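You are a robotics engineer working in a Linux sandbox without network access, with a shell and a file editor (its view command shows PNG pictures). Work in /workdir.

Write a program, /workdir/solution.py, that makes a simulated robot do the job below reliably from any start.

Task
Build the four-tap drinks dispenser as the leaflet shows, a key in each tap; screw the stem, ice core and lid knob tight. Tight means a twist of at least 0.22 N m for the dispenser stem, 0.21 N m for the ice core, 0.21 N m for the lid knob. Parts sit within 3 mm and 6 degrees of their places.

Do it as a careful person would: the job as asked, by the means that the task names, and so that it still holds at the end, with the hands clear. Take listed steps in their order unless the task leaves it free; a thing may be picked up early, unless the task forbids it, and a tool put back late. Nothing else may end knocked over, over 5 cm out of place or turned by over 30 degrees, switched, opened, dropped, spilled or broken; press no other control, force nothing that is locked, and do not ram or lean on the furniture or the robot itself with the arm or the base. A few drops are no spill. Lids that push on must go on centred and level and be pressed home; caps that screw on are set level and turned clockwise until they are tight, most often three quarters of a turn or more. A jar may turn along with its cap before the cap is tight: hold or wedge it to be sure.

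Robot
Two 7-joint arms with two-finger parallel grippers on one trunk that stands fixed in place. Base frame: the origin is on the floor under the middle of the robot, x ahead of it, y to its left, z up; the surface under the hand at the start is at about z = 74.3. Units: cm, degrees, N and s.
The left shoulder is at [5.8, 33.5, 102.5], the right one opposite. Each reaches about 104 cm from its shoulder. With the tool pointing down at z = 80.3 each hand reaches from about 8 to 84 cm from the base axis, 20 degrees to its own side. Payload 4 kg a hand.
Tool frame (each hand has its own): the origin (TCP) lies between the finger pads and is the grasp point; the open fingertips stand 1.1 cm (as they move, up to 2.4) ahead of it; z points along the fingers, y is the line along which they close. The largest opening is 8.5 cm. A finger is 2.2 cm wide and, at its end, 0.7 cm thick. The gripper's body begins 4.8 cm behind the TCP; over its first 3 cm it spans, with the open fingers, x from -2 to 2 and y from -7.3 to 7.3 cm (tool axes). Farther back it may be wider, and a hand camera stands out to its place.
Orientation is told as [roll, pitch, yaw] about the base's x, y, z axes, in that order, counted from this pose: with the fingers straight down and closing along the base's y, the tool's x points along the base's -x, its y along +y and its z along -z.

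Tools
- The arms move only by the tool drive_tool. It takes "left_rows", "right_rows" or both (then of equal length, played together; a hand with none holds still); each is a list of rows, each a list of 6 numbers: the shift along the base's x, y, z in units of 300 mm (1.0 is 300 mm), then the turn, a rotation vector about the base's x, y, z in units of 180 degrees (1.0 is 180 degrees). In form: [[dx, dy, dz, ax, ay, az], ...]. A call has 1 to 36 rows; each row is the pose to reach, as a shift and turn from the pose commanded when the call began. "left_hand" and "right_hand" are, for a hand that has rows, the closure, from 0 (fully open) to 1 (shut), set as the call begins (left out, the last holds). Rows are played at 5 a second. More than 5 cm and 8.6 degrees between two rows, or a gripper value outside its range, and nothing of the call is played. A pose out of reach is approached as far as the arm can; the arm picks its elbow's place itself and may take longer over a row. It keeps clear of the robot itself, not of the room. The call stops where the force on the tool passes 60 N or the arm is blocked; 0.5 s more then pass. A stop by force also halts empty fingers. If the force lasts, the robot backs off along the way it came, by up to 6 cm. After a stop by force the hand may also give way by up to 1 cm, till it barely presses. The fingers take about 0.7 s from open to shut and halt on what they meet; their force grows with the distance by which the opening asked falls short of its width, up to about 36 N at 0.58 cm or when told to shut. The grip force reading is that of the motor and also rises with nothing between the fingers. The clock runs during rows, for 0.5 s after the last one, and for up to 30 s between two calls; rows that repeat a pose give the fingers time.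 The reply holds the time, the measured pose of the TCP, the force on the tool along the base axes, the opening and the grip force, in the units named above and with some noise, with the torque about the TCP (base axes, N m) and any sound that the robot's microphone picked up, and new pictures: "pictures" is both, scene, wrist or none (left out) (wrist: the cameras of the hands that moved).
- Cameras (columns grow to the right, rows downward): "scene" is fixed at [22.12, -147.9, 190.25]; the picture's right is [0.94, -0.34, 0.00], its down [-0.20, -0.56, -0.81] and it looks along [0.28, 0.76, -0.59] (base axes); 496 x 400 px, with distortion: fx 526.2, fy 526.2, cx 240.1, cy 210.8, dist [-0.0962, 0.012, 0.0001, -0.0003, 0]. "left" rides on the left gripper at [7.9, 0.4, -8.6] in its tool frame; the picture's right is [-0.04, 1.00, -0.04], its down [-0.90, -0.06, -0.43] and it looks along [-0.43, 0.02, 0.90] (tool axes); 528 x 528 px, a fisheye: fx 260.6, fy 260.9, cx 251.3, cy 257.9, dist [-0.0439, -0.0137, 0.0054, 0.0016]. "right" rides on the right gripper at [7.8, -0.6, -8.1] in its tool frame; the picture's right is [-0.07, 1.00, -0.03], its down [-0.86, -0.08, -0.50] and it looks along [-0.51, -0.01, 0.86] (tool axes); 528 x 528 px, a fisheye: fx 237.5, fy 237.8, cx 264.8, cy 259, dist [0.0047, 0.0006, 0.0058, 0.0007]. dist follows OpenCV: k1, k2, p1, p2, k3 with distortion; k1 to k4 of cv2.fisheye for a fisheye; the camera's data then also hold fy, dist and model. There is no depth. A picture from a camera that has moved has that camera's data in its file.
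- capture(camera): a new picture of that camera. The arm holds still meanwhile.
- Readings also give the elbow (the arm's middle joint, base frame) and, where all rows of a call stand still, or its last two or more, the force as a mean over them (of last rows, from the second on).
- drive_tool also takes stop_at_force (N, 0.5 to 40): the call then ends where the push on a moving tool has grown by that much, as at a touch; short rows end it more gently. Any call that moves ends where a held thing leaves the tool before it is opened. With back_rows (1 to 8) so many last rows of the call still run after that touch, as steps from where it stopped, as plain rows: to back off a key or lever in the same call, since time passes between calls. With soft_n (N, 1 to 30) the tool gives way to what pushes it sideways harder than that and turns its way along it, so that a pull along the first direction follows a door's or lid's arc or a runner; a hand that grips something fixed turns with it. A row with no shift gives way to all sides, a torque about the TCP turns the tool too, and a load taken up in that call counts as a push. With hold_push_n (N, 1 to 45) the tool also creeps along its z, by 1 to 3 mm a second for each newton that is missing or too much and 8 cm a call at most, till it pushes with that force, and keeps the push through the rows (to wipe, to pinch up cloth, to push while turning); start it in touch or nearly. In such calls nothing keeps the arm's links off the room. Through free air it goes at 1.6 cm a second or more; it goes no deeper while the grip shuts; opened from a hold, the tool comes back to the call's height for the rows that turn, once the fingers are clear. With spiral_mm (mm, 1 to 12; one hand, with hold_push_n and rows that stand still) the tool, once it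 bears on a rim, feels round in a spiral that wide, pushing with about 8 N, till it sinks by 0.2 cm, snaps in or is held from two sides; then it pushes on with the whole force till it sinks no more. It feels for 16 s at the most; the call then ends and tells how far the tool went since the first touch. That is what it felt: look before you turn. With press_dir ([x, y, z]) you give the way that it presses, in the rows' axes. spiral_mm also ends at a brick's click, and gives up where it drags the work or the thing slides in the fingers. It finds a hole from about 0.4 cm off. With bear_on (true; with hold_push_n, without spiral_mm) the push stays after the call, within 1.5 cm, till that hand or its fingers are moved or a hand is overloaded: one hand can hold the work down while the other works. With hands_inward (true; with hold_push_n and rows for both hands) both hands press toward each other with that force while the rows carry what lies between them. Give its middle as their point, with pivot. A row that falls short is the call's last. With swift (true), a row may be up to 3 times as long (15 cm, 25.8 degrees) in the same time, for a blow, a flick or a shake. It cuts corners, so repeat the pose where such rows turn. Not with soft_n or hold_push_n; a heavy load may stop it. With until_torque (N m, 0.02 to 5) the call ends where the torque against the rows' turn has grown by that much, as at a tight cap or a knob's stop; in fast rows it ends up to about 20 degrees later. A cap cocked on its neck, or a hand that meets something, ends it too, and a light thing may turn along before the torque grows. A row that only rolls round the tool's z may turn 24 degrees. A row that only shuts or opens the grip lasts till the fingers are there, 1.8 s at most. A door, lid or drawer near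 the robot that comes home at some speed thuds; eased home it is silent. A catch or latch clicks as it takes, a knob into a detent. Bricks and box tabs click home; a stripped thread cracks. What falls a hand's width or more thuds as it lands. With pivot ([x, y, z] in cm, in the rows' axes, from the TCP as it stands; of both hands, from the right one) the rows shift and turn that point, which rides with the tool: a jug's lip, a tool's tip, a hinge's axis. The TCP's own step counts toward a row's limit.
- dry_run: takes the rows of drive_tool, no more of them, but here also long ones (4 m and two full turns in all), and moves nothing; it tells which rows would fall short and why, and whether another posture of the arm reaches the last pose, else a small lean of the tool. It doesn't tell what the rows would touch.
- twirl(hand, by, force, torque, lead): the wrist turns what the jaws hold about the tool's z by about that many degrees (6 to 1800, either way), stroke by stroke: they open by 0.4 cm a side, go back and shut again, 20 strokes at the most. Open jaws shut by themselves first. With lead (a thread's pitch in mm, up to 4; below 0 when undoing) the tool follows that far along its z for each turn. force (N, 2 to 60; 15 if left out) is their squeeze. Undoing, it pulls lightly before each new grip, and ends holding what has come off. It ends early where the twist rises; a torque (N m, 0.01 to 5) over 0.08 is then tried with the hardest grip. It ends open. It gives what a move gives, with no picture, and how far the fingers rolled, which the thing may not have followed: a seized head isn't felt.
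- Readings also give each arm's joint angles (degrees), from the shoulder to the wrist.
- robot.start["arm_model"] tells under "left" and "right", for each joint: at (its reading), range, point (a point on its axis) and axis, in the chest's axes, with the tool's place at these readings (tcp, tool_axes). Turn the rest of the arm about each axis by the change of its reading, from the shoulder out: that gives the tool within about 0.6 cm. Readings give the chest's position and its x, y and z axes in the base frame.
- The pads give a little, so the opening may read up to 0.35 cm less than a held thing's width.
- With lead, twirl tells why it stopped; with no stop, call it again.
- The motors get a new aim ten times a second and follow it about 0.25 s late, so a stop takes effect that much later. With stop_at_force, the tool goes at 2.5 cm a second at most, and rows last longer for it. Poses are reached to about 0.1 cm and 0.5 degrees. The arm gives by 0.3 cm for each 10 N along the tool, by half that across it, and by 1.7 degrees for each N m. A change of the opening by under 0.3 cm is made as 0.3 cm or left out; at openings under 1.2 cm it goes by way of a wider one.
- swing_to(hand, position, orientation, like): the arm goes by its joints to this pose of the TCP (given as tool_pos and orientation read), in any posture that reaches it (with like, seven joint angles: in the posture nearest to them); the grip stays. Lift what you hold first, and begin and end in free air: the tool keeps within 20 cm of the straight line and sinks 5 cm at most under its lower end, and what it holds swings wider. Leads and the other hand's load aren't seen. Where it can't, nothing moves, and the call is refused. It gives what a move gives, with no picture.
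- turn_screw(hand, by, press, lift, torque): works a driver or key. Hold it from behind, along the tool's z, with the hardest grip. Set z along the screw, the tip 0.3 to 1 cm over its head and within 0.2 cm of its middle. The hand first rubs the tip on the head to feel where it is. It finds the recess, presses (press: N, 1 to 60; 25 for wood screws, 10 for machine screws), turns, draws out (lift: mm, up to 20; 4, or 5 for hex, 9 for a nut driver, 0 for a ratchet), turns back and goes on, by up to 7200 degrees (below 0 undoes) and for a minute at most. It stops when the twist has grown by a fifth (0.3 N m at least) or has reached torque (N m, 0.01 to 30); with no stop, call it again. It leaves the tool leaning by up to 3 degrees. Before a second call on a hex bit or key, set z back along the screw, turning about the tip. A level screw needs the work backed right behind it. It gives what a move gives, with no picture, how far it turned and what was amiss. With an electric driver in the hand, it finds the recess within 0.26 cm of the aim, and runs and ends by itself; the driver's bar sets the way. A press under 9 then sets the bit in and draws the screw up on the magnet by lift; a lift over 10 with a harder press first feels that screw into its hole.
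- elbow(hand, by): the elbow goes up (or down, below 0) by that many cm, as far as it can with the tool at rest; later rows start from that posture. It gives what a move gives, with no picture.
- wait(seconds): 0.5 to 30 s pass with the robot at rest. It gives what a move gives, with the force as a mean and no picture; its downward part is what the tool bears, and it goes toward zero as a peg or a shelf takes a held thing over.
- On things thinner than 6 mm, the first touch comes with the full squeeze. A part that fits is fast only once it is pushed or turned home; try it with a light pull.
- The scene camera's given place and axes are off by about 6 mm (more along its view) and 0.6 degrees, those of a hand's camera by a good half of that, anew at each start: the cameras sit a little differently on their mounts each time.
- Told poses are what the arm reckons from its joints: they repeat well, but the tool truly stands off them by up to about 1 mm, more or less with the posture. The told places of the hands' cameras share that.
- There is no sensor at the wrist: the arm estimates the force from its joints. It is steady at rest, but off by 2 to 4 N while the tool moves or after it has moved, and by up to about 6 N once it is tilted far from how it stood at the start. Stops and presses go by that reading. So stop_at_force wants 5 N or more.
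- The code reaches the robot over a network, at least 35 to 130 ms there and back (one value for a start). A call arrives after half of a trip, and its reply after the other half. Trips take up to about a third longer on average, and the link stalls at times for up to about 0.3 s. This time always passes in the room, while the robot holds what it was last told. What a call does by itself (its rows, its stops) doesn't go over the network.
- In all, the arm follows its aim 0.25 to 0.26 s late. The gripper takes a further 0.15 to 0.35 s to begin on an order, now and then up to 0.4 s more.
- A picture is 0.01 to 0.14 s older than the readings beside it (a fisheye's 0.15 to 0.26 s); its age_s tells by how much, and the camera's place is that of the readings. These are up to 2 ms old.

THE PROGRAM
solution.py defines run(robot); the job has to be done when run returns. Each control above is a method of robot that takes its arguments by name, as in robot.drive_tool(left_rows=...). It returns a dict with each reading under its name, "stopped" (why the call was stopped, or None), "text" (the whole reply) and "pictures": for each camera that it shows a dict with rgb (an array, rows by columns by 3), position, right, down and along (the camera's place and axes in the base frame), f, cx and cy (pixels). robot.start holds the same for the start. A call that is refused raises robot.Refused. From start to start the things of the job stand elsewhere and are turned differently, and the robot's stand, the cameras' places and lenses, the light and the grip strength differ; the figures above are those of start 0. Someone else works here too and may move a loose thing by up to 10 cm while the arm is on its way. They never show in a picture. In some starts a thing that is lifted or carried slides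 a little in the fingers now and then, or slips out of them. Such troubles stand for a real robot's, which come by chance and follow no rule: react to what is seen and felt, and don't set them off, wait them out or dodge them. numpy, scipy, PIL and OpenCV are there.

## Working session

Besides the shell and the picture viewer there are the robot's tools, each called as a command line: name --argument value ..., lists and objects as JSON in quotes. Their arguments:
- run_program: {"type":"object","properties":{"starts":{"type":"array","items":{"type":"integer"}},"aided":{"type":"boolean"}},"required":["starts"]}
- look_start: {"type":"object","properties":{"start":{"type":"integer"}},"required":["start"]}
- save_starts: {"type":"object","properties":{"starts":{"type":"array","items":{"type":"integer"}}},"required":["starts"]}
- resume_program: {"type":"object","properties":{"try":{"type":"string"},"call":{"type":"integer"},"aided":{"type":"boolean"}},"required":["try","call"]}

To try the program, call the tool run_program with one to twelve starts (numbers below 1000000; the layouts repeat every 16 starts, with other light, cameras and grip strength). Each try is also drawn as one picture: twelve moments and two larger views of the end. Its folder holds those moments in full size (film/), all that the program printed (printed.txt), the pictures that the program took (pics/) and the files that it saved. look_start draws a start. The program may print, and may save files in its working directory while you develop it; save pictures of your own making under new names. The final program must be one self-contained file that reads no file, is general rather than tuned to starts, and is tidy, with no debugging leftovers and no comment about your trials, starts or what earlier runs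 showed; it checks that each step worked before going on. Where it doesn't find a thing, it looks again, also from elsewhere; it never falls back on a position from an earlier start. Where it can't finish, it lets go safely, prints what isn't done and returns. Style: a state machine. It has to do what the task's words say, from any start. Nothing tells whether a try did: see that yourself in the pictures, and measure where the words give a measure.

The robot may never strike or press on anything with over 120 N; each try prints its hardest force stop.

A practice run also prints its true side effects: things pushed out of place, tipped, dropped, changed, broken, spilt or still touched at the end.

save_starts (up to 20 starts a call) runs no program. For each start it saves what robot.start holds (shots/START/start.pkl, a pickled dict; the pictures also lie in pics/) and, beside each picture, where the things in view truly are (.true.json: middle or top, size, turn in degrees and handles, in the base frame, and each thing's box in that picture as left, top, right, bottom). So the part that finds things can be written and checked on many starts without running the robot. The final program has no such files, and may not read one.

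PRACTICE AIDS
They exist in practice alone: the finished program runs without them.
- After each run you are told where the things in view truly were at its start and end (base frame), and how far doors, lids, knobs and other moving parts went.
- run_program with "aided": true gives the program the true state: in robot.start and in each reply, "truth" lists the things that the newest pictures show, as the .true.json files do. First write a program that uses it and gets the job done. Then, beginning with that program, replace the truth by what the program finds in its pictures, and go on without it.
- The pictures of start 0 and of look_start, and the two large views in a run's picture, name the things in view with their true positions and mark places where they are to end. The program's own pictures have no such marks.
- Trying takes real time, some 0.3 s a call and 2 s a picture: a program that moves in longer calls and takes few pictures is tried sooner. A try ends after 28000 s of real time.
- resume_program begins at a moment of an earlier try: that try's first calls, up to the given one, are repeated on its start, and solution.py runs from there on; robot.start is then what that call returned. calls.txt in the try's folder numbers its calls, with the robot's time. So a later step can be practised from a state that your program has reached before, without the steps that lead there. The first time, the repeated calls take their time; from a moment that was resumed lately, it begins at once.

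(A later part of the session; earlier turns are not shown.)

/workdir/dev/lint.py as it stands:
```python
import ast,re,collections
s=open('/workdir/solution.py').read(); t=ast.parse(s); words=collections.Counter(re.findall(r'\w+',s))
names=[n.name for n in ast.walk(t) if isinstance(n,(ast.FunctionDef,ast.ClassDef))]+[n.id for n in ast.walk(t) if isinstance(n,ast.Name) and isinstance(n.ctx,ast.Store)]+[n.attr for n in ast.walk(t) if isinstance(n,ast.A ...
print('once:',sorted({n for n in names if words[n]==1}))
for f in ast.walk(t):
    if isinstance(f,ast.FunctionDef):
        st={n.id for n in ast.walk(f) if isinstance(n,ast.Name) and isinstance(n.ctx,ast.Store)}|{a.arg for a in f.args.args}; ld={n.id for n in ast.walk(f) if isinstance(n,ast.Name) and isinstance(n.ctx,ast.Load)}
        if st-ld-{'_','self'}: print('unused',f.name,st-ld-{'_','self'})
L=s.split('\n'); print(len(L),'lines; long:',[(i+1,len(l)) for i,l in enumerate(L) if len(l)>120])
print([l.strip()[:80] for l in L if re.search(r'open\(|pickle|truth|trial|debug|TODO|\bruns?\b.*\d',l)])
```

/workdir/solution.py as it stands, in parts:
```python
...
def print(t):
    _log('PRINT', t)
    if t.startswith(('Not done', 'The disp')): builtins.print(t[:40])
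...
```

```bash
cd /workdir; sed -n 43,50p runs/055_start80/calls.txt | cut -c1-260; cat dev/resume.py; cat dev/build.sh; grep -n '"stem"' -A4 dev/src/30_shapes.py | head -20
```

```text
43 155.5 s drive_tool
44 157.3 s drive_tool
45 159.6 s drive_tool
46 161.9 s drive_tool
47 163.4 s drive_tool
48 165.6 s drive_tool
49 167.0 s drive_tool
50 172.4 s drive_tool
"""resume.py run n [state] [drops]: solution.py that goes on from picture n of a run; prints the call to resume from"""
from lab import *
import base64,zlib,subprocess
run=sys.argv[1].replace('_','_start'); n=int(sys.argv[2]); P=pk(run); s=P[n]; S=scene_at(run,n)
mounts={x['side']:x['mount'].tolist() for x in P}
things=[(k,p.tolist(),'b' if m and s['state']=='check' else w) for k,p,w,m in s['things']]
D=dict(things=things,size=float(s['size']),z=float(s['z']),margins=S.table.margins.round(1).tolist(),leaflet=S.leaflet.tolist(),mounts=mounts,side=s['side'])
subprocess.run(['./build.sh','dev']+sys.argv[4:])
open('/workdir/solution.py','a').write(f'''
import base64,zlib
def run(robot):
    D=pickle.loads(zlib.decompress(base64.b64decode({base64.b64encode(zlib.compress(pickle.dumps(D)))!r})))
    robot.start.setdefault('arm_model',{{s:{{'point':[0,[5.8,y,0]]}} for s,y in(('left',33.5),('right',-33.5))}})
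    _ST['rng']=np.random.default_rng({np.random.randint(999)}); _ST['drops']=list(_DROPS)
    b=Builder(robot); S=b.scene=Scene.__new__(Scene); S.size=D['size']; S.lost=[]; S.leaflet=np.array(D['leaflet'])
    S.loose,S.built,S.fixtures=([Thing(k,np.array(p),S.size) for k,p,w in D['things'] if w==c] for c in 'lbf')
    S.table=Table.__new__(Table); S.table.z=D['z']; S.table.margins=np.array(D['margins'],np.float32)
    for a in b.body.arms:
        a.mount[:]=D['mounts'][a.side]; a.ask_gap(a.gap)
        if a.side==D['side']: b.arm=a
    b.planner=Planner(S,b.body.arms); b.survey=lambda:State.{(sys.argv[3:] or ['PLAN'])[0]}
    b.run()
''')
print('resume from call',s['call'],s['state'],s['kind']); print(subprocess.run(f"grep -E '^ *{s['call']}\\b' /workdir/runs/{run}/calls.txt | cut -c1-150; grep -E ' c{s['call']} ' /workdir/runs/{run}/log.txt | cut -c1-60",shell=True,capture_output=True,text=True).stdout)
#!/bin/sh
# build.sh: dev/sol.py only; build.sh dev ['stem,key' [n]]: solution.py with harness (drops n of these kinds); build.sh final: clean solution.py
cd /workdir && cat dev/src/*.py > dev/sol.py
[ "$1" = dev ] && cat dev/sol.py dev/harness.py > solution.py && echo "_DROPS, _NDROPS = '$2'.split(','), ${3:-99}" >> solution.py
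[ "$1" = final ] && cp dev/sol.py solution.py
python -m py_compile dev/sol.py; rm -rf dev/__pycache__
153:    "stem": Shape(BRASS, Lathe(
154-        [(0, 0), (1.58, 0), (1.58, 0.6), (1.25, 1.5), (1.5, 3.0), (1.5, 5.2), (1.25, 6.1), (1.68, 6.8), (1.68, 7.35),
155-         (0.45, 7.35), (0.45, 11.6), (0, 11.6)], [(1.58, 0), (1.68, 7.35), (0.42, 11.6)]), leans=LYING),
156-    "tap ring": Shape(
157-        STEEL, Lathe([(0.54, 1.8), (2.43, 1.8), (2.43, 3.6), (0.54, 3.6)], [(2.43, 3.6), (0.54, 3.6)]),
```

```bash
cd /workdir; cat > dev/exp_slip.py <<'E'
def run(robot):
    S=[[0]*6]; w=robot.start['right_finger_gap']-1.8
    def p(r): print(r['right_tool_pos'],r['right_finger_gap'],r['right_grasp_force'],r['stopped'],'thud' in r['text'])
    p(robot.drive_tool(right_rows=S*6,right_hand=1-(w-0.7)/8.5,pictures='wrist'))
    p(robot.drive_tool(right_rows=[[0,0,3.5*k/30,0,0,0] for k in(.21,.79,1,1)],pictures='both'))
    p(robot.drive_tool(right_rows=S*1,pictures='both'))
    p(robot.drive_tool(right_rows=S*4,right_hand=1-(w+1.8)/8.5,pictures='both'))
    raise RuntimeError('experiment only')
E
cp dev/exp_slip.py solution.py
```

```text
(no output)
```

resume_program --try "055_start80" --call 45

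```text
start 80: the program crashed; ended at 166 s after 4 calls; force stops 0; side effects: none; picture: runs/056_start80/film.png
truly, at the start (base frame, cm): dispenser foot middle [71.3, -7.8, 77.0], turned -114.0 degrees; drip pan middle [75.3, -27.5, 75.1], turned -90.0 degrees; drip grid middle [73.2, 10.8, 75.4], turned -111.0 degrees; tap ring middle [68.2, 26.7, 76.1], turned -47.0 degrees; tap key middle [55.8, -26.0, 76.5], turned -32.0 degrees; tap key middle [56.0, -30.2, 76.5], turned -13.0 degrees; tap key middle [56.1, -34.5, 76.5], turned -8.0 degrees; tap key middle [56.2, -38.8, 76.5], turned -117.0 degrees; rubber seal middle [58.3, -7.2, 75.7], turned 108.0 degrees; glass globe middle [85.3, 32.3, 78.3], turned -62.0 degrees; strainer ring middle [67.7, -49.6, 75.1], turned -69.0 degrees; dispenser lid middle [80.6, -48.7, 76.2], turned -85.0 degrees; dispenser stem middle [55.2, 10.4, 80.1], turned -95.0 degrees; ice core middle [62.8, -38.5, 80.3], turned -95.0 degrees; lid knob middle [61.7, -29.6, 75.8], turned -93.0 degrees; key block middle [56.0, -32.4, 75.2], turned -88.0 degrees
truly, at the end (base frame, cm): dispenser foot middle [57.0, -61.9, 77.0], turned -145.0 degrees; drip pan middle [57.1, -61.8, 76.6], turned -120.0 degrees; drip grid middle [57.1, -61.9, 77.3], turned -150.0 degrees; tap ring middle [68.2, 26.7, 76.1], turned -47.0 degrees; tap key middle [55.8, -26.0, 76.5], turned -32.0 degrees; tap key middle [56.0, -30.2, 76.5], turned -13.0 degrees; tap key middle [56.1, -34.5, 76.5], turned -8.0 degrees; tap key middle [56.2, -38.8, 76.5], turned -117.0 degrees; rubber seal middle [58.3, -7.2, 75.7], turned 108.0 degrees; glass globe middle [85.3, 32.3, 78.3], turned -62.0 degrees; strainer ring middle [67.7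, -49.6, 75.1], turned -69.0 degrees; dispenser lid middle [80.6, -48.7, 76.2], turned -85.0 degrees; dispenser stem middle [54.2, 10.5, 80.1], turned -94.0 degrees; ice core middle [62.8, -38.5, 80.3], turned -95.0 degrees; lid knob middle [61.7, -29.6, 75.8], turned -93.0 degrees; seal rest middle [58.3, -7.2, 74.9], turned -85.0 degrees
[55.24, 10.49, 82.27] 3.39 25.4 None False
[55.23, 10.51, 85.83] 2.52 0.7 stopped in row 4 (right hand): the held thing left the tool; the commanded pose is now the measured one False
[55.23, 10.51, 85.83] 2.52 0.0 None False
[55.23, 10.51, 85.83] 5.25 0.0 None False
Traceback (most recent call last):
  File "solution.py", line 8, in run
    raise RuntimeError('experiment only')
RuntimeError: experiment only
```

resume_program --try "043_start58" --call 49

```text
start 58: the program crashed; ended at 170 s after 4 calls; force stops 0; side effects: none; picture: runs/057_start58/film.png
truly, at the start (base frame, cm): dispenser foot middle [71.6, -12.6, 75.8], turned -107.0 degrees; drip pan middle [81.0, 3.2, 73.8], turned -91.0 degrees; drip grid middle [75.5, -34.8, 74.2], turned -99.0 degrees; tap ring middle [64.7, 21.2, 74.9], turned -72.0 degrees; tap key middle [56.3, -31.0, 75.2], turned -140.0 degrees; tap key middle [55.3, -35.1, 75.2], turned -1.0 degrees; tap key middle [54.4, -39.2, 75.2], turned 43.0 degrees; tap key middle [53.5, -43.3, 75.2], turned 102.0 degrees; rubber seal middle [54.8, -6.1, 74.5], turned 79.0 degrees; glass globe middle [84.2, 23.7, 77.1], turned -123.0 degrees; strainer ring middle [60.4, -57.7, 73.8], turned -54.0 degrees; dispenser lid middle [77.1, -54.2, 74.9], turned -94.0 degrees; dispenser stem middle [66.2, 1.0, 78.7], turned -119.0 degrees; ice core middle [64.8, -45.3, 78.9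], turned -74.0 degrees; lid knob middle [61.3, -34.6, 74.6], turned -80.0 degrees; key block middle [54.9, -37.1, 73.9], turned -103.0 degrees
truly, at the end (base frame, cm): dispenser foot middle [64.1, -17.0, 75.8], turned -107.0 degrees; drip pan middle [64.1, -17.0, 75.3], turned -121.0 degrees; drip grid middle [64.1, -17.0, 76.0], turned -81.0 degrees; tap ring middle [64.7, 21.2, 74.9], turned -72.0 degrees; tap key middle [56.3, -31.0, 75.2], turned -140.0 degrees; tap key middle [55.3, -35.1, 75.2], turned -1.0 degrees; tap key middle [54.4, -39.2, 75.2], turned 43.0 degrees; tap key middle [53.5, -43.3, 75.2], turned 102.0 degrees; rubber seal middle [54.8, -6.1, 74.5], turned 79.0 degrees; glass globe middle [84.2, 23.7, 77.1], turned -123.0 degrees; strainer ring middle [60.4, -57.7, 73.8], turned -54.0 degrees; dispenser lid middle [77.1, -54.2, 74.9], turned -94.0 degrees; dispenser stem middle [66.1, 0.9, 78.7], turned -127.0 degrees; ice core middle [64.8, -45.3, 78.9], turned -74.0 degrees; lid knob middle [61.3, -34.6, 74.6], turned -80.0 degrees; seal rest middle [54.5, -6.3, 73.7], turned -94.0 degrees
[66.13, 0.94, 81.02] 3.33 22.5 None False
[66.22, 0.92, 84.5] 2.6 0.1 stopped in row 4 (right hand): the held thing left the tool; the commanded pose is now the measured one False
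[66.2, 0.92, 84.48] 2.6 0.0 None False
[66.2, 0.92, 84.48] 5.12 0.1 None False
Traceback (most recent call last):
  File "solution.py", line 8, in run
    raise RuntimeError('experiment only')
RuntimeError: experiment only
```

resume_program --try "047_start71" --call 46

```text
start 71: the program crashed; ended at 169 s after 4 calls; force stops 0; side effects: none; picture: runs/058_start71/film.png
truly, at the start (base frame, cm): dispenser foot middle [70.7, -12.2, 77.5], turned -86.0 degrees; drip pan middle [76.2, 5.4, 75.6], turned -79.0 degrees; drip grid middle [65.4, 23.0, 76.0], turned -98.0 degrees; tap ring middle [76.9, -29.8, 76.6], turned -59.0 degrees; tap key middle [57.3, -20.9, 77.0], turned 100.0 degrees; tap key middle [58.0, -25.1, 77.0], turned 107.0 degrees; tap key middle [58.7, -29.3, 77.0], turned -14.0 degrees; tap key middle [59.5, -33.6, 77.0], turned -63.0 degrees; rubber seal middle [58.1, -2.6, 76.1], turned 59.0 degrees; glass globe middle [84.8, 27.5, 78.9], turned -74.0 degrees; strainer ring middle [54.9, -44.5, 75.6], turned -58.0 degrees; dispenser lid middle [78.2, -46.4, 76.7], turned -92.0 degrees; dispenser stem middle [62.6, 9.7, 80.6], turned -94.0 degrees; ice core middle [65.2, -37.2, 80.8], turned -125.0 degrees; lid knob middle [65.9, -24.0, 76.3], turned -88.0 degrees; seal rest middle [58.3, -2.2, 75.3], turned -124.0 degrees
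truly, at the end (base frame, cm): dispenser foot middle [58.1, -61.1, 77.5], turned -132.0 degrees; drip pan middle [58.2, -61.1, 77.1], turned -139.0 degrees; drip grid middle [58.2, -61.0, 77.8], turned -141.0 degrees; tap ring middle [76.9, -29.8, 76.6], turned -59.0 degrees; tap key middle [57.3, -20.9, 77.0], turned 100.0 degrees; tap key middle [58.0, -25.1, 77.0], turned 107.0 degrees; tap key middle [58.7, -29.3, 77.0], turned -14.0 degrees; tap key middle [59.5, -33.6, 77.0], turned -63.0 degrees; rubber seal middle [58.1, -2.6, 76.1], turned 59.0 degrees; glass globe middle [84.8, 27.5, 78.9], turned -74.0 degrees; strainer ring middle [54.9, -44.5, 75.6], turned -58.0 degrees; dispenser lid middle [78.2, -46.4, 76.7], turned -92.0 degrees; dispenser stem middle [66.9, 14.4, 76.5], turned -52.0 degrees; ice core middle [65.2, -37.2, 80.8], turned -125.0 degrees; lid knob middle [65.9, -24.0, 76.3], turned -88.0 degrees; seal rest middle [58.3, -2.2, 75.3], turned -124.0 degrees
[62.49, 9.51, 82.89] 3.4 34.2 None False
[62.45, 9.56, 86.42] 2.33 0.0 stopped in row 4 (right hand): the held thing left the tool; the commanded pose is now the measured one False
[62.46, 9.56, 86.43] 2.71 0.1 None False
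[62.46, 9.56, 86.43] 5.24 0.1 None False
Traceback (most recent call last):
  File "solution.py", line 8, in run
    raise RuntimeError('experiment only')
RuntimeError: experiment only
```

resume_program --try "052_start73" --call 57

```text
start 73: the program crashed; ended at 191 s after 4 calls; force stops 0; side effects: none; picture: runs/059_start73/film.png
truly, at the start (base frame, cm): dispenser foot middle [74.4, -22.0, 77.3], turned -91.0 degrees; drip pan middle [82.2, 2.7, 75.2], turned -69.0 degrees; drip grid middle [71.3, -60.8, 75.6], turned -101.0 degrees; tap ring middle [67.9, 13.9, 76.3], turned -52.0 degrees; tap key middle [51.1, -31.7, 76.7], turned 82.0 degrees; tap key middle [50.2, -36.1, 76.7], turned 3.0 degrees; tap key middle [49.2, -40.5, 76.7], turned -153.0 degrees; tap key middle [48.3, -44.8, 76.7], turned 175.0 degrees; rubber seal middle [60.2, -15.6, 75.8], turned 65.0 degrees; glass globe middle [84.9, 23.0, 78.7], turned -84.0 degrees; strainer ring middle [55.7, -57.4, 75.2], turned -145.0 degrees; dispenser lid middle [68.8, -40.9, 76.4], turned -108.0 degrees; dispenser stem middle [65.3, -1.1, 80.4], turned -108.0 degrees; ice core middle [55.1, -48.7, 80.6], turned -94.0 degrees; lid knob middle [50.7, -26.0, 76.0], turned -57.0 degrees; seal rest middle [60.2, -15.3, 75.0], turned -102.0 degrees
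truly, at the end (base frame, cm): dispenser foot middle [65.0, -29.0, 77.3], turned -106.0 degrees; drip pan middle [65.0, -29.1, 76.8], turned -99.0 degrees; drip grid middle [65.1, -29.0, 77.5], turned -75.0 degrees; tap ring middle [67.9, 13.9, 76.3], turned -52.0 degrees; tap key middle [51.1, -31.7, 76.7], turned 82.0 degrees; tap key middle [50.2, -36.1, 76.7], turned 3.0 degrees; tap key middle [49.2, -40.5, 76.7], turned -153.0 degrees; tap key middle [48.3, -44.8, 76.7], turned 175.0 degrees; rubber seal middle [60.2, -15.6, 75.8], turned 65.0 degrees; glass globe middle [84.9, 23.0, 78.7], turned -84.0 degrees; strainer ring middle [55.7, -57.4, 75.2], turned -145.0 degrees; dispenser lid middle [76.6, -46.0, 76.4], turned -113.0 degrees; dispenser stem middle [65.9, -1.3, 80.4], turned -103.0 degrees; ice core middle [55.1, -48.7, 80.6], turned -94.0 degrees; lid knob middle [50.7, -26.0, 76.0], turned -57.0 degrees; seal rest middle [60.2, -15.3, 75.0], turned -102.0 degrees
[65.3, -1.1, 82.58] 3.52 35.1 None False
[65.32, -1.04, 86.07] 2.83 0.0 stopped in row 4 (right hand): the held thing left the tool; the commanded pose is now the measured one False
[65.32, -1.04, 86.06] 2.83 0.0 None False
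[65.32, -1.04, 86.07] 5.33 0.1 None False
Traceback (most recent call last):
  File "solution.py", line 8, in run
    raise RuntimeError('experiment only')
RuntimeError: experiment only
```

```bash
cd /workdir/dev; diff -r src src_055 && echo same; ./build.sh final; python lint.py; wc -l ../solution.py; head -40 ../solution.py
```

```text
same
once: ['__missing__', 'approach', 'finish', 'inspect', 'plan', 'recover', 'survey']
2320 lines; long: []
[]
2319 ../solution.py
"""Builds the four-tap drinks dispenser in the leaflet's order.

The hand cameras find each part by fitting a model of its shape to the edges
in their pictures. A state machine takes every part through find, grasp, carry,
insert, screw, release and check. Lengths are in cm, angles in degrees, and
poses are 4 x 4 matrices in the base frame unless a name says otherwise.
"""
import math
from collections import Counter
from contextlib import suppress
from copy import copy
from dataclasses import dataclass, replace
from enum import Enum, auto
from functools import cached_property, lru_cache, partial
from itertools import combinations, permutations, product

import cv2
import numpy as np
from scipy import fft, ndimage
from scipy.spatial import cKDTree
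from scipy.spatial.transform import Rotation

UP = np.array([0.0, 0.0, 1.0])
FINGERS_DOWN = np.diag([-1.0, 1.0, -1.0])


class Setback(Exception):
    """A step did not work and has to be tried anew."""


class Slipped(Setback):
    """The held part has left the fingers."""


# ---------------------------------------------------------------- geometry

def unit(v):
    return v / (np.linalg.norm(v, axis=-1, keepdims=True) + 1e-12)
```

run_program --starts '[92,93,94,95,96,97,98,99,100,101,102,103]'

```text
start 92: the program ran to its end; ended at 389 s after 112 calls; force stops 0; side effects: none; picture: runs/060_start92/film.png
truly, at the start (base frame, cm): dispenser foot middle [76.1, -17.6, 75.7], turned -75.0 degrees; drip pan middle [82.7, -1.0, 73.9], turned -100.0 degrees; drip grid middle [77.8, -37.2, 74.2], turned -89.0 degrees; tap ring middle [70.9, 21.9, 74.9], turned -76.0 degrees; tap key middle [56.2, -19.9, 75.2], turned -21.0 degrees; tap key middle [55.0, -23.9, 75.2], turned -159.0 degrees; tap key middle [53.8, -27.9, 75.2], turned 134.0 degrees; tap key middle [52.7, -31.9, 75.2], turned 109.0 degrees; rubber seal middle [60.4, -9.6, 74.4], turned 99.0 degrees; glass globe middle [89.2, 21.3, 77.0], turned -144.0 degrees; strainer ring middle [54.5, -51.3, 73.9], turned -92.0 degrees; dispenser lid middle [76.2, -52.0, 74.9], turned -101.0 degrees; dispenser stem middle [68.0, -0.9, 78.7], turned -95.0 degrees; ice core middle [63.0, -40.5, 78.9], turned -100.0 degrees; lid knob middle [61.8, -32.8, 74.6], turned -93.0 degrees; key block middle [54.4, -25.9, 73.9], turned -106.0 degrees
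truly, at the end (base frame, cm): dispenser foot middle [76.1, -17.6, 75.7], turned -75.0 degrees; drip pan middle [82.7, -1.0, 73.9], turned -100.0 degrees; drip grid middle [76.4, -66.9, 74.2], turned -132.0 degrees; tap ring middle [70.9, 21.9, 74.9], turned -76.0 degrees; tap key middle [56.2, -19.9, 75.2], turned -21.0 degrees; tap key middle [55.0, -23.9, 75.2], turned -159.0 degrees; tap key middle [53.8, -27.9, 75.2], turned 134.0 degrees; tap key middle [52.7, -31.9, 75.2], turned 109.0 degrees; rubber seal middle [60.4, -9.6, 74.4], turned 99.0 degrees; glass globe middle [89.2, 21.3, 77.0], turned -144.0 degrees; strainer ring middle [76.5, -34.9, 73.9], turned 161.0 degrees; dispenser lid middle [76.2, -52.0, 74.9], turned -101.0 degrees; dispenser stem middle [68.0, -0.9, 78.7], turned -95.0 degrees; ice core middle [63.0, -40.5, 78.9], turned -100.0 degrees; lid knob middle [61.7, -33.1, 74.6], turned -95.0 degrees
foot, aim: it slipped out of the fingers
foot, grasp: it slipped out of the fingers
foot, grasp: the fingers did not close on it
foot, grasp: the fingers did not close on it
foot, approach: it is not where it was
foot, grasp: the fingers did not close on it
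foot, grasp: the fingers did not close on it
foot, grasp: the fingers met something
foot, grasp: the fingers did not close on it
Not done: foot, drip pan, drip grid, stem, tap ring, key, key, key, key, seal, globe, ice core, strainer, lid, knob

start 93: the program ran to its end; ended at 1455 s after 376 calls; force stops 0; side effects: none; picture: runs/060_start93/film.png
truly, at the start (base frame, cm): dispenser foot middle [65.3, -27.9, 75.9], turned -84.0 degrees; drip pan middle [80.5, -10.5, 73.8], turned -96.0 degrees; drip grid middle [70.8, -52.1, 74.2], turned -93.0 degrees; tap ring middle [67.1, 7.6, 74.9], turned -39.0 degrees; tap key middle [47.5, -33.3, 75.3], turned 179.0 degrees; tap key middle [47.1, -37.7, 75.3], turned -150.0 degrees; tap key middle [46.7, -42.2, 75.3], turned -115.0 degrees; tap key middle [46.2, -46.7, 75.3], turned -157.0 degrees; rubber seal middle [54.4, -21.0, 74.5], turned 86.0 degrees; glass globe middle [89.7, 6.8, 77.3], turned -107.0 degrees; strainer ring middle [47.2, -57.8, 73.8], turned -92.0 degrees; dispenser lid middle [69.0, -69.4, 75.0], turned -115.0 degrees; dispenser stem middle [60.0, -7.9, 79.1], turned -104.0 degrees; ice core middle [53.0, -49.1, 79.3], turned -102.0 degrees; lid knob middle [56.6, -44.4, 74.6], turned -80.0 degrees; key block middle [46.9, -40.0, 73.9], turned -95.0 degrees
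truly, at the end (base frame, cm): drip pan middle [65.1, -31.1, 75.4], turned -67.0 degrees; drip grid middle [65.2, -31.1, 76.1], turned -75.0 degrees; tap ring middle [65.2, -31.1, 85.0], turned -38.0 degrees; tap key middle [60.8, -36.7, 87.0], turned 142.0 degrees; tap key middle [69.1, -25.5, 88.1], turned 155.0 degrees; tap key middle [70.8, -35.4, 87.0], turned -128.0 degrees; tap key middle [59.5, -26.7, 87.0], turned -128.0 degrees; rubber seal middle [65.1, -31.1, 87.1], turned 66.0 degrees; glass globe middle [65.1, -31.1, 91.6], turned -144.0 degrees; strainer ring middle [47.2, -57.8, 73.8], turned -92.0 degrees; dispenser lid middle [69.0, -69.4, 75.0], turned -115.0 degrees; dispenser stem middle [65.1, -31.1, 83.4], turned 127.0 degrees; ice core middle [65.1, -31.1, 94.1], turned 121.0 degrees; lid knob middle [56.6, -44.4, 74.6], turned -80.0 degrees; key block middle [46.9, -40.0, 73.9], turned -95.0 degrees
seal, lower: it caught on the way down
seal, lower: it caught on the way down
ice core, lift: it slipped out of the fingers
key, approach: it is not where it was
key, approach: it is not where it was
key, approach: it is not where it was
key, approach: it is not where it was
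key, approach: it is not where it was
key, approach: it is not where it was
key, approach: it is not where it was
key, approach: it is not where it was
Not done: key, strainer, lid, knob

start 94: the program ran to its end; ended at 1004 s after 333 calls; force stops 0; side effects: none; picture: runs/060_start94/film.png
truly, at the start (base frame, cm): dispenser foot middle [73.9, -24.3, 77.0], turned -76.0 degrees; drip pan middle [90.3, -5.2, 75.1], turned -117.0 degrees; drip grid middle [70.6, -42.0, 75.4], turned -90.0 degrees; tap ring middle [69.4, 13.3, 76.1], turned -42.0 degrees; tap key middle [51.3, -30.6, 76.5], turned 80.0 degrees; tap key middle [50.4, -34.7, 76.5], turned -92.0 degrees; tap key middle [49.5, -38.9, 76.5], turned 88.0 degrees; tap key middle [48.6, -43.1, 76.5], turned -79.0 degrees; rubber seal middle [52.7, -21.1, 75.6], turned 51.0 degrees; glass globe middle [91.6, 9.5, 78.3], turned -108.0 degrees; strainer ring middle [54.0, -54.9, 75.1], turned -133.0 degrees; dispenser lid middle [73.2, -57.5, 76.1], turned -90.0 degrees; dispenser stem middle [66.6, -1.4, 80.0], turned -105.0 degrees; ice core middle [60.2, -43.4, 80.2], turned -84.0 degrees; lid knob middle [61.6, -32.3, 75.8], turned -91.0 degrees; seal rest middle [52.7, -20.9, 74.8], turned -125.0 degrees
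truly, at the end (base frame, cm): drip pan middle [62.9, -14.0, 76.6], turned -88.0 degrees; drip grid middle [63.0, -14.0, 77.2], turned -64.0 degrees; tap ring middle [63.0, -14.0, 85.7], turned -97.0 degrees; tap key middle [69.7, -14.8, 87.6], turned 83.0 degrees; tap key middle [56.2, -13.2, 87.6], turned -99.0 degrees; tap key middle [62.2, -20.7, 87.6], turned -7.0 degrees; rubber seal middle [62.9, -14.0, 87.7], turned 12.0 degrees; glass globe middle [63.0, -14.1, 92.0], turned -146.0 degrees; strainer ring middle [63.0, -13.9, 89.2], turned -83.0 degrees; dispenser lid middle [63.0, -14.0, 97.3], turned -38.0 degrees; dispenser stem middle [63.0, -14.0, 84.1], turned 180.0 degrees; ice core middle [63.0, -14.0, 94.3], turned -164.0 degrees; lid knob middle [63.0, -14.0, 100.6], turned 95.0 degrees; key block middle [49.9, -36.8, 75.2], turned -102.0 degrees
drip grid, approach: it is not where it was
stem, lift: it slipped out of the fingers
seal, lower: it caught on the way down
seal, lower: it caught on the way down
seal, lower: it caught on the way down
seal, lower: it caught on the way down
The dispenser is built.

start 95: the program ran to its end; ended at 823 s after 295 calls; force stops 0; side effects: none; picture: runs/060_start95/film.png
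truly, at the start (base frame, cm): dispenser foot middle [64.4, -30.3, 76.7], turned -118.0 degrees; drip pan middle [75.1, -7.9, 74.8], turned -101.0 degrees; drip grid middle [67.4, -50.3, 75.2], turned -111.0 degrees; tap ring middle [66.3, 7.5, 75.8], turned -68.0 degrees; tap key middle [46.7, -39.5, 76.2], turned 32.0 degrees; tap key middle [45.9, -43.6, 76.2], turned -111.0 degrees; tap key middle [45.2, -47.7, 76.2], turned 3.0 degrees; tap key middle [44.5, -51.8, 76.2], turned -22.0 degrees; rubber seal middle [56.6, -14.7, 75.4], turned 68.0 degrees; glass globe middle [85.3, 9.9, 78.0], turned -73.0 degrees; strainer ring middle [49.8, -62.5, 74.8], turned -134.0 degrees; dispenser lid middle [64.2, -67.3, 75.9], turned -115.0 degrees; dispenser stem middle [56.6, -5.1, 79.7], turned -117.0 degrees; ice core middle [51.4, -53.3, 79.9], turned -110.0 degrees; lid knob middle [59.1, -41.0, 75.6], turned -83.0 degrees; key block middle [45.6, -45.6, 74.9], turned -100.0 degrees
truly, at the end (base frame, cm): drip pan middle [65.0, -28.9, 76.3], turned -120.0 degrees; drip grid middle [65.1, -28.9, 76.9], turned -100.0 degrees; tap ring middle [65.1, -28.9, 85.2], turned -107.0 degrees; tap key middle [58.8, -26.9, 87.0], turned 73.0 degrees; tap key middle [71.4, -30.9, 87.0], turned -108.0 degrees; tap key middle [63.1, -35.2, 87.0], turned -17.0 degrees; tap key middle [67.0, -22.6, 87.0], turned -17.0 degrees; rubber seal middle [65.1, -28.9, 87.2], turned 49.0 degrees; glass globe middle [65.2, -28.9, 91.3], turned -88.0 degrees; strainer ring middle [65.1, -28.9, 88.6], turned -105.0 degrees; dispenser lid middle [65.1, -28.9, 96.5], turned -99.0 degrees; dispenser stem middle [65.1, -28.9, 83.6], turned -60.0 degrees; ice core middle [65.1, -28.9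, 93.6], turned -37.0 degrees; lid knob middle [65.1, -28.9, 99.8], turned 167.0 degrees; key block middle [45.6, -45.6, 74.9], turned -100.0 degrees
key, lower: it caught on the way down
seal, lower: it caught on the way down
The dispenser is built.

start 96: the program ran to its end; ended at 880 s after 291 calls; force stops 0; side effects: none; picture: runs/060_start96/film.png
truly, at the start (base frame, cm): dispenser foot middle [71.3, -7.8, 77.0], turned -114.0 degrees; drip pan middle [75.3, -27.5, 75.1], turned -90.0 degrees; drip grid middle [73.2, 10.8, 75.4], turned -111.0 degrees; tap ring middle [68.2, 26.7, 76.1], turned -47.0 degrees; tap key middle [55.8, -26.0, 76.5], turned -32.0 degrees; tap key middle [56.0, -30.2, 76.5], turned -13.0 degrees; tap key middle [56.1, -34.5, 76.5], turned -8.0 degrees; tap key middle [56.2, -38.8, 76.5], turned -117.0 degrees; rubber seal middle [58.3, -7.2, 75.7], turned 108.0 degrees; glass globe middle [85.3, 32.3, 78.3], turned -62.0 degrees; strainer ring middle [67.7, -49.6, 75.1], turned -69.0 degrees; dispenser lid middle [80.6, -48.7, 76.2], turned -85.0 degrees; dispenser stem middle [55.2, 10.4, 80.1], turned -95.0 degrees; ice core middle [62.8, -38.5, 80.3], turned -95.0 degrees; lid knob middle [61.7, -29.6, 75.8], turned -93.0 degrees; seal rest middle [58.3, -7.2, 74.9], turned -85.0 degrees
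truly, at the end (base frame, cm): drip pan middle [57.1, -62.0, 76.6], turned -121.0 degrees; drip grid middle [57.1, -61.9, 77.2], turned -150.0 degrees; tap ring middle [57.0, -62.0, 85.7], turned -143.0 degrees; tap key middle [51.5, -66.0, 87.6], turned -53.0 degrees; tap key middle [52.9, -56.5, 87.6], turned 39.0 degrees; tap key middle [61.1, -67.4, 87.6], turned -144.0 degrees; glass globe middle [57.0, -61.9, 92.0], turned -174.0 degrees; strainer ring middle [57.1, -62.0, 89.2], turned -89.0 degrees; dispenser lid middle [57.1, -61.9, 97.4], turned -100.0 degrees; dispenser stem middle [57.0, -62.0, 84.1], turned -12.0 degrees; ice core middle [57.0, -62.0, 94.4], turned -14.0 degrees; lid knob middle [57.0, -62.0, 100.8], turned 142.0 degrees
seal, lower: it caught on the way down
lid, lower: it caught on the way down
The dispenser is built.

start 97: the program ran to its end; ended at 884 s after 298 calls; force stops 0; side effects: none; picture: runs/060_start97/film.png
truly, at the start (base frame, cm): dispenser foot middle [67.6, -15.4, 77.2], turned -114.0 degrees; drip pan middle [80.2, 8.4, 75.1], turned -107.0 degrees; drip grid middle [77.3, -29.6, 75.5], turned -92.0 degrees; tap ring middle [63.2, 21.5, 76.2], turned -39.0 degrees; tap key middle [55.8, -26.4, 76.6], turned -33.0 degrees; tap key middle [56.5, -30.8, 76.6], turned -75.0 degrees; tap key middle [57.3, -35.2, 76.6], turned -147.0 degrees; tap key middle [58.1, -39.6, 76.6], turned 35.0 degrees; rubber seal middle [53.6, -0.9, 75.7], turned -86.0 degrees; glass globe middle [88.5, 25.6, 78.6], turned -67.0 degrees; strainer ring middle [60.9, -54.1, 75.1], turned -74.0 degrees; dispenser lid middle [77.5, -51.6, 76.3], turned -92.0 degrees; dispenser stem middle [64.3, 4.9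, 80.3], turned -93.0 degrees; ice core middle [67.2, -41.3, 80.5], turned -65.0 degrees; lid knob middle [63.6, -29.5, 75.9], turned -88.0 degrees; seal rest middle [54.1, -0.7, 74.9], turned -91.0 degrees
truly, at the end (base frame, cm): drip pan middle [61.0, -13.1, 76.7], turned -121.0 degrees; drip grid middle [61.0, -13.0, 77.4], turned -75.0 degrees; tap ring middle [61.0, -13.1, 86.2], turned -24.0 degrees; tap key middle [63.9, -6.6, 88.2], turned -23.0 degrees; tap key middle [58.1, -19.5, 88.2], turned -24.0 degrees; tap key middle [67.5, -16.0, 88.2], turned -115.0 degrees; tap key middle [54.6, -10.1, 88.2], turned 67.0 degrees; rubber seal middle [61.0, -13.0, 88.3], turned -110.0 degrees; glass globe middle [61.0, -13.1, 92.8], turned -107.0 degrees; strainer ring middle [61.0, -13.1, 89.9], turned -29.0 degrees; dispenser lid middle [61.0, -13.0, 98.4], turned -63.0 degrees; dispenser stem middle [61.0, -13.0, 84.6], turned 49.0 degrees; ice core middle [61.0, -13.0, 95.3], turned 76.0 degrees; lid knob middle [61.0, -13.0, 101.9], turned 70.0 degrees
seal, lower: it caught on the way down
seal, lower: it caught on the way down
lid, lower: it caught on the way down
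The dispenser is built.

start 98: the program ran to its end; ended at 913 s after 320 calls; force stops 0; side effects: none; picture: runs/060_start98/film.png
truly, at the start (base frame, cm): dispenser foot middle [70.6, -26.4, 76.7], turned -80.0 degrees; drip pan middle [83.8, -6.2, 74.8], turned -98.0 degrees; drip grid middle [70.2, -45.9, 75.1], turned -101.0 degrees; tap ring middle [72.3, 6.8, 75.8], turned -49.0 degrees; tap key middle [53.8, -40.1, 76.2], turned 64.0 degrees; tap key middle [53.0, -44.2, 76.2], turned 19.0 degrees; tap key middle [52.2, -48.3, 76.2], turned -17.0 degrees; tap key middle [51.4, -52.4, 76.2], turned -10.0 degrees; rubber seal middle [54.9, -15.7, 75.3], turned 103.0 degrees; glass globe middle [86.3, 10.3, 78.0], turned -87.0 degrees; strainer ring middle [57.9, -65.6, 74.8], turned -94.0 degrees; dispenser lid middle [72.0, -67.2, 75.8], turned -126.0 degrees; dispenser stem middle [68.1, -11.0, 79.7], turned -121.0 degrees; ice core middle [57.1, -48.7, 79.9], turned -76.0 degrees; lid knob middle [50.8, -32.0, 75.5], turned -114.0 degrees; key block middle [52.6, -46.2, 74.9], turned -101.0 degrees
truly, at the end (base frame, cm): drip pan middle [66.1, -26.9, 76.3], turned -117.0 degrees; drip grid middle [65.9, -26.9, 76.9], turned -98.0 degrees; tap ring middle [66.0, -26.9, 85.2], turned -114.0 degrees; tap key middle [72.1, -29.6, 87.1], turned 65.0 degrees; tap key middle [59.9, -24.3, 87.1], turned 66.0 degrees; tap key middle [63.3, -33.1, 87.1], turned -24.0 degrees; tap key middle [68.7, -20.8, 87.1], turned -21.0 degrees; rubber seal middle [66.0, -27.0, 87.2], turned 81.0 degrees; glass globe middle [66.0, -26.9, 91.4], turned -110.0 degrees; strainer ring middle [66.1, -26.9, 88.7], turned -49.0 degrees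; dispenser lid middle [66.0, -26.9, 96.7], turned -103.0 degrees; dispenser stem middle [66.0, -26.9, 83.7], turned -122.0 degrees; ice core middle [66.0, -26.9, 93.8], turned -86.0 degrees; lid knob middle [66.0, -26.9, 100.0], turned -94.0 degrees; key block middle [52.6, -46.3, 74.9], turned -101.0 degrees
foot, approach: it is not where it was
key, lower: it caught on the way down
The dispenser is built.

start 99: the program ran to its end; ended at 980 s after 342 calls; force stops 0; side effects: none; picture: runs/060_start99/film.png
truly, at the start (base frame, cm): dispenser foot middle [72.2, -22.4, 76.4], turned -59.0 degrees; drip pan middle [85.5, -1.6, 74.5], turned -67.0 degrees; drip grid middle [76.8, -42.6, 74.9], turned -104.0 degrees; tap ring middle [66.3, 19.2, 75.5], turned -74.0 degrees; tap key middle [56.3, -37.2, 75.9], turned 65.0 degrees; tap key middle [55.7, -41.3, 75.9], turned -26.0 degrees; tap key middle [55.2, -45.5, 75.9], turned 173.0 degrees; tap key middle [54.6, -49.6, 75.9], turned 24.0 degrees; rubber seal middle [60.6, -3.7, 75.0], turned 52.0 degrees; glass globe middle [91.6, 18.7, 77.7], turned -140.0 degrees; strainer ring middle [57.8, -57.5, 74.5], turned -86.0 degrees; dispenser lid middle [74.6, -61.4, 75.6], turned -102.0 degrees; dispenser stem middle [68.9, -4.8, 79.4], turned -139.0 degrees; ice core middle [63.9, -47.6, 79.6], turned -120.0 degrees; lid knob middle [63.2, -40.1, 75.3], turned -104.0 degrees; seal rest middle [60.4, -4.1, 74.3], turned -115.0 degrees
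truly, at the end (base frame, cm): drip pan middle [65.1, -23.0, 76.0], turned -81.0 degrees; drip grid middle [65.1, -23.1, 76.6], turned -92.0 degrees; tap ring middle [65.1, -23.0, 84.9], turned -96.0 degrees; tap key middle [71.6, -23.7, 86.7], turned 82.0 degrees; tap key middle [65.8, -16.5, 86.7], turned -5.0 degrees; tap key middle [64.3, -29.7, 86.7], turned 173.0 degrees; tap key middle [58.5, -22.3, 86.7], turned 83.0 degrees; rubber seal middle [65.0, -23.1, 86.9], turned 28.0 degrees; glass globe middle [65.0, -23.1, 91.0], turned -176.0 degrees; strainer ring middle [65.1, -23.1, 88.3], turned -68.0 degrees; dispenser lid middle [65.0, -23.1, 96.2], turned -73.0 degrees; dispenser stem middle [65.0, -23.1, 83.4], turned -174.0 degrees; ice core middle [65.0, -23.1, 93.4], turned -150.0 degrees; lid knob middle [65.0, -23.1, 99.5], turned -168.0 degrees; key block middle [55.4, -43.4, 74.6], turned -98.0 degrees
seal, lower: it caught on the way down
ice core, lift: it slipped out of the fingers
strainer, aim: it slipped out of the fingers
The dispenser is built.

start 100: the program ran to its end; ended at 907 s after 302 calls; force stops 0; side effects: none; picture: runs/060_start100/film.png
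truly, at the start (base frame, cm): dispenser foot middle [74.2, -16.2, 77.3], turned -76.0 degrees; drip pan middle [87.4, 4.6, 75.3], turned -88.0 degrees; drip grid middle [66.7, 21.2, 75.7], turned -94.0 degrees; tap ring middle [74.4, -32.5, 76.4], turned -57.0 degrees; tap key middle [53.9, -22.1, 76.8], turned 174.0 degrees; tap key middle [54.4, -26.5, 76.8], turned -87.0 degrees; tap key middle [54.9, -30.9, 76.8], turned 76.0 degrees; tap key middle [55.5, -35.3, 76.8], turned -109.0 degrees; rubber seal middle [55.8, -0.1, 75.8], turned 50.0 degrees; glass globe middle [90.6, 26.2, 78.7], turned -91.0 degrees; strainer ring middle [63.1, -48.1, 75.3], turned -85.0 degrees; dispenser lid middle [77.9, -47.6, 76.4], turned -72.0 degrees; dispenser stem middle [63.7, -0.4, 80.5], turned -100.0 degrees; ice core middle [63.4, -37.9, 80.7], turned -94.0 degrees; lid knob middle [61.1, -25.4, 76.1], turned -43.0 degrees; seal rest middle [55.8, -0.1, 75.1], turned -130.0 degrees
truly, at the end (base frame, cm): dispenser foot middle [54.0, -61.9, 77.3], turned -107.0 degrees; drip pan middle [54.0, -62.0, 76.9], turned -88.0 degrees; drip grid middle [54.0, -62.0, 77.6], turned -136.0 degrees; tap ring middle [54.0, -61.9, 86.4], turned -97.0 degrees; tap key middle [47.0, -61.1, 88.3], turned 84.0 degrees; tap key middle [61.0, -62.8, 88.3], turned -96.0 degrees; tap key middle [53.2, -69.0, 88.3], turned -7.0 degrees; glass globe middle [54.0, -61.9, 92.9], turned 170.0 degrees; strainer ring middle [54.0, -61.9, 90.0], turned -100.0 degrees; dispenser lid middle [54.0, -62.0, 98.5], turned -83.0 degrees; dispenser stem middle [54.0, -61.9, 84.7], turned 135.0 degrees; ice core middle [54.0, -61.9, 95.4], turned 127.0 degrees; lid knob middle [54.0, -61.9, 102.0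], turned 77.0 degrees
The dispenser is built.

start 101: the program ran to its end; ended at 1004 s after 338 calls; force stops 0; side effects: none; picture: runs/060_start101/film.png
truly, at the start (base frame, cm): dispenser foot middle [75.6, -14.2, 76.5], turned -90.0 degrees; drip pan middle [80.4, 3.4, 74.5], turned -102.0 degrees; drip grid middle [72.1, -35.5, 74.9], turned -71.0 degrees; tap ring middle [67.3, 15.4, 75.5], turned -67.0 degrees; tap key middle [50.9, -30.7, 75.9], turned -79.0 degrees; tap key middle [50.6, -35.0, 75.9], turned -1.0 degrees; tap key middle [50.3, -39.3, 75.9], turned -157.0 degrees; tap key middle [49.9, -43.6, 75.9], turned 95.0 degrees; rubber seal middle [62.2, -16.0, 75.1], turned -69.0 degrees; glass globe middle [91.3, 17.2, 77.8], turned -89.0 degrees; strainer ring middle [49.6, -55.0, 74.5], turned -142.0 degrees; dispenser lid middle [74.7, -53.9, 75.6], turned -84.0 degrees; dispenser stem middle [58.5, 4.8, 79.5], turned -122.0 degrees; ice core middle [58.4, -41.3, 79.7], turned -91.0 degrees; lid knob middle [58.0, -22.1, 75.2], turned -94.0 degrees; key block middle [50.4, -37.1, 74.6], turned -94.0 degrees
truly, at the end (base frame, cm): drip pan middle [57.8, -3.0, 76.0], turned -131.0 degrees; drip grid middle [58.0, -2.9, 76.7], turned -44.0 degrees; tap ring middle [57.9, -3.0, 85.2], turned -99.0 degrees; tap key middle [64.7, -4.1, 87.2], turned -99.0 degrees; tap key middle [56.8, -9.8, 87.2], turned -10.0 degrees; tap key middle [51.1, -2.0, 87.2], turned 82.0 degrees; rubber seal middle [57.9, -2.9, 87.3], turned -63.0 degrees; glass globe middle [57.8, -2.9, 91.6], turned -143.0 degrees; strainer ring middle [58.0, -3.0, 88.8], turned -88.0 degrees; dispenser lid middle [57.9, -2.9, 97.0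], turned -38.0 degrees; dispenser stem middle [57.9, -2.9, 83.7], turned -140.0 degrees; ice core middle [57.9, -2.9, 94.0], turned -107.0 degrees; lid knob middle [57.9, -2.9, 100.4], turned -19.0 degrees
tap ring, approach: it is not where it was
key, aim: it slipped out of the fingers
seal, lower: it caught on the way down
seal, lower: it caught on the way down
The dispenser is built.

start 102: the program ran to its end; ended at 947 s after 306 calls; force stops 0; side effects: none; picture: runs/060_start102/film.png
truly, at the start (base frame, cm): dispenser foot middle [66.3, -27.9, 76.8], turned -64.0 degrees; drip pan middle [84.1, -6.9, 74.9], turned -109.0 degrees; drip grid middle [69.3, -48.7, 75.2], turned -86.0 degrees; tap ring middle [71.7, 9.1, 75.9], turned -48.0 degrees; tap key middle [54.0, -34.9, 76.3], turned -80.0 degrees; tap key middle [53.1, -39.0, 76.3], turned -136.0 degrees; tap key middle [52.1, -43.2, 76.3], turned -78.0 degrees; tap key middle [51.2, -47.3, 76.3], turned -49.0 degrees; rubber seal middle [69.6, -15.0, 75.5], turned -106.0 degrees; glass globe middle [90.9, 8.9, 78.1], turned -75.0 degrees; strainer ring middle [56.6, -59.4, 74.9], turned -81.0 degrees; dispenser lid middle [69.3, -64.2, 75.9], turned -85.0 degrees; dispenser stem middle [65.7, -4.3, 79.8], turned -109.0 degrees; ice core middle [57.8, -49.1, 80.0], turned -106.0 degrees; lid knob middle [59.4, -44.6, 75.6], turned -134.0 degrees; key block middle [52.6, -41.1, 75.0], turned -103.0 degrees
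truly, at the end (base frame, cm): drip pan middle [66.3, -27.9, 76.4], turned -110.0 degrees; drip grid middle [66.4, -27.9, 77.0], turned -60.0 degrees; tap ring middle [66.3, -28.0, 85.3], turned -82.0 degrees; tap key middle [59.7, -29.0, 87.2], turned -82.0 degrees; tap key middle [67.3, -34.6, 87.2], turned -172.0 degrees; tap key middle [72.9, -27.0, 87.2], turned -81.0 degrees; tap key middle [65.3, -21.4, 87.2], turned 8.0 degrees; rubber seal middle [66.3, -27.9, 87.4], turned -130.0 degrees; glass globe middle [66.3, -27.9, 91.6], turned -112.0 degrees; strainer ring middle [66.4, -27.9, 88.8], turned -54.0 degrees; dispenser lid middle [66.4, -27.9, 96.8], turned -53.0 degrees; dispenser stem middle [66.3, -27.9, 83.8], turned 75.0 degrees; ice core middle [66.3, -27.9, 93.9], turned 58.0 degrees; lid knob middle [66.3, -27.9, 100.1], turned -67.0 degrees; key block middle [52.7, -41.2, 75.0], turned -104.0 degrees
The dispenser is built.

start 103: the program ran to its end; ended at 959 s after 323 calls; force stops 0; side effects: none; picture: runs/060_start103/film.png
truly, at the start (base frame, cm): dispenser foot middle [70.7, -12.2, 77.5], turned -86.0 degrees; drip pan middle [76.2, 5.4, 75.6], turned -79.0 degrees; drip grid middle [65.4, 23.0, 76.0], turned -98.0 degrees; tap ring middle [76.9, -29.8, 76.6], turned -59.0 degrees; tap key middle [57.3, -20.9, 77.0], turned 100.0 degrees; tap key middle [58.0, -25.1, 77.0], turned 107.0 degrees; tap key middle [58.7, -29.3, 77.0], turned -14.0 degrees; tap key middle [59.5, -33.6, 77.0], turned -63.0 degrees; rubber seal middle [58.1, -2.6, 76.1], turned 59.0 degrees; glass globe middle [84.8, 27.5, 78.9], turned -74.0 degrees; strainer ring middle [54.9, -44.5, 75.6], turned -58.0 degrees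; dispenser lid middle [78.2, -46.4, 76.7], turned -92.0 degrees; dispenser stem middle [62.6, 9.7, 80.6], turned -94.0 degrees; ice core middle [65.2, -37.2, 80.8], turned -125.0 degrees; lid knob middle [65.9, -24.0, 76.3], turned -88.0 degrees; key block middle [58.4, -27.2, 75.7], turned -80.0 degrees
truly, at the end (base frame, cm): dispenser foot middle [58.0, -61.0, 77.5], turned -134.0 degrees; drip pan middle [58.0, -60.9, 77.1], turned -139.0 degrees; drip grid middle [58.1, -61.0, 77.8], turned -136.0 degrees; tap ring middle [58.0, -60.9, 86.2], turned -83.0 degrees; tap key middle [58.8, -67.8, 88.1], turned 7.0 degrees; tap key middle [57.2, -54.2, 88.1], turned 8.0 degrees; tap key middle [51.3, -61.7, 88.1], turned -84.0 degrees; tap key middle [64.8, -60.1, 88.1], turned -84.0 degrees; glass globe middle [58.0, -60.9, 92.5], turned -173.0 degrees; strainer ring middle [58.0, -61.0, 89.7], turned -73.0 degrees; dispenser lid middle [58.1, -60.9, 97.9], turned -108.0 degrees; dispenser stem middle [58.0, -61.0, 84.7], turned 139.0 degrees; ice core middle [58.0, -61.0, 94.9], turned 91.0 degrees; lid knob middle [58.0, -61.0, 101.3], turned -24.0 degrees
seal, lower: it caught on the way down
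The dispenser is built.
```

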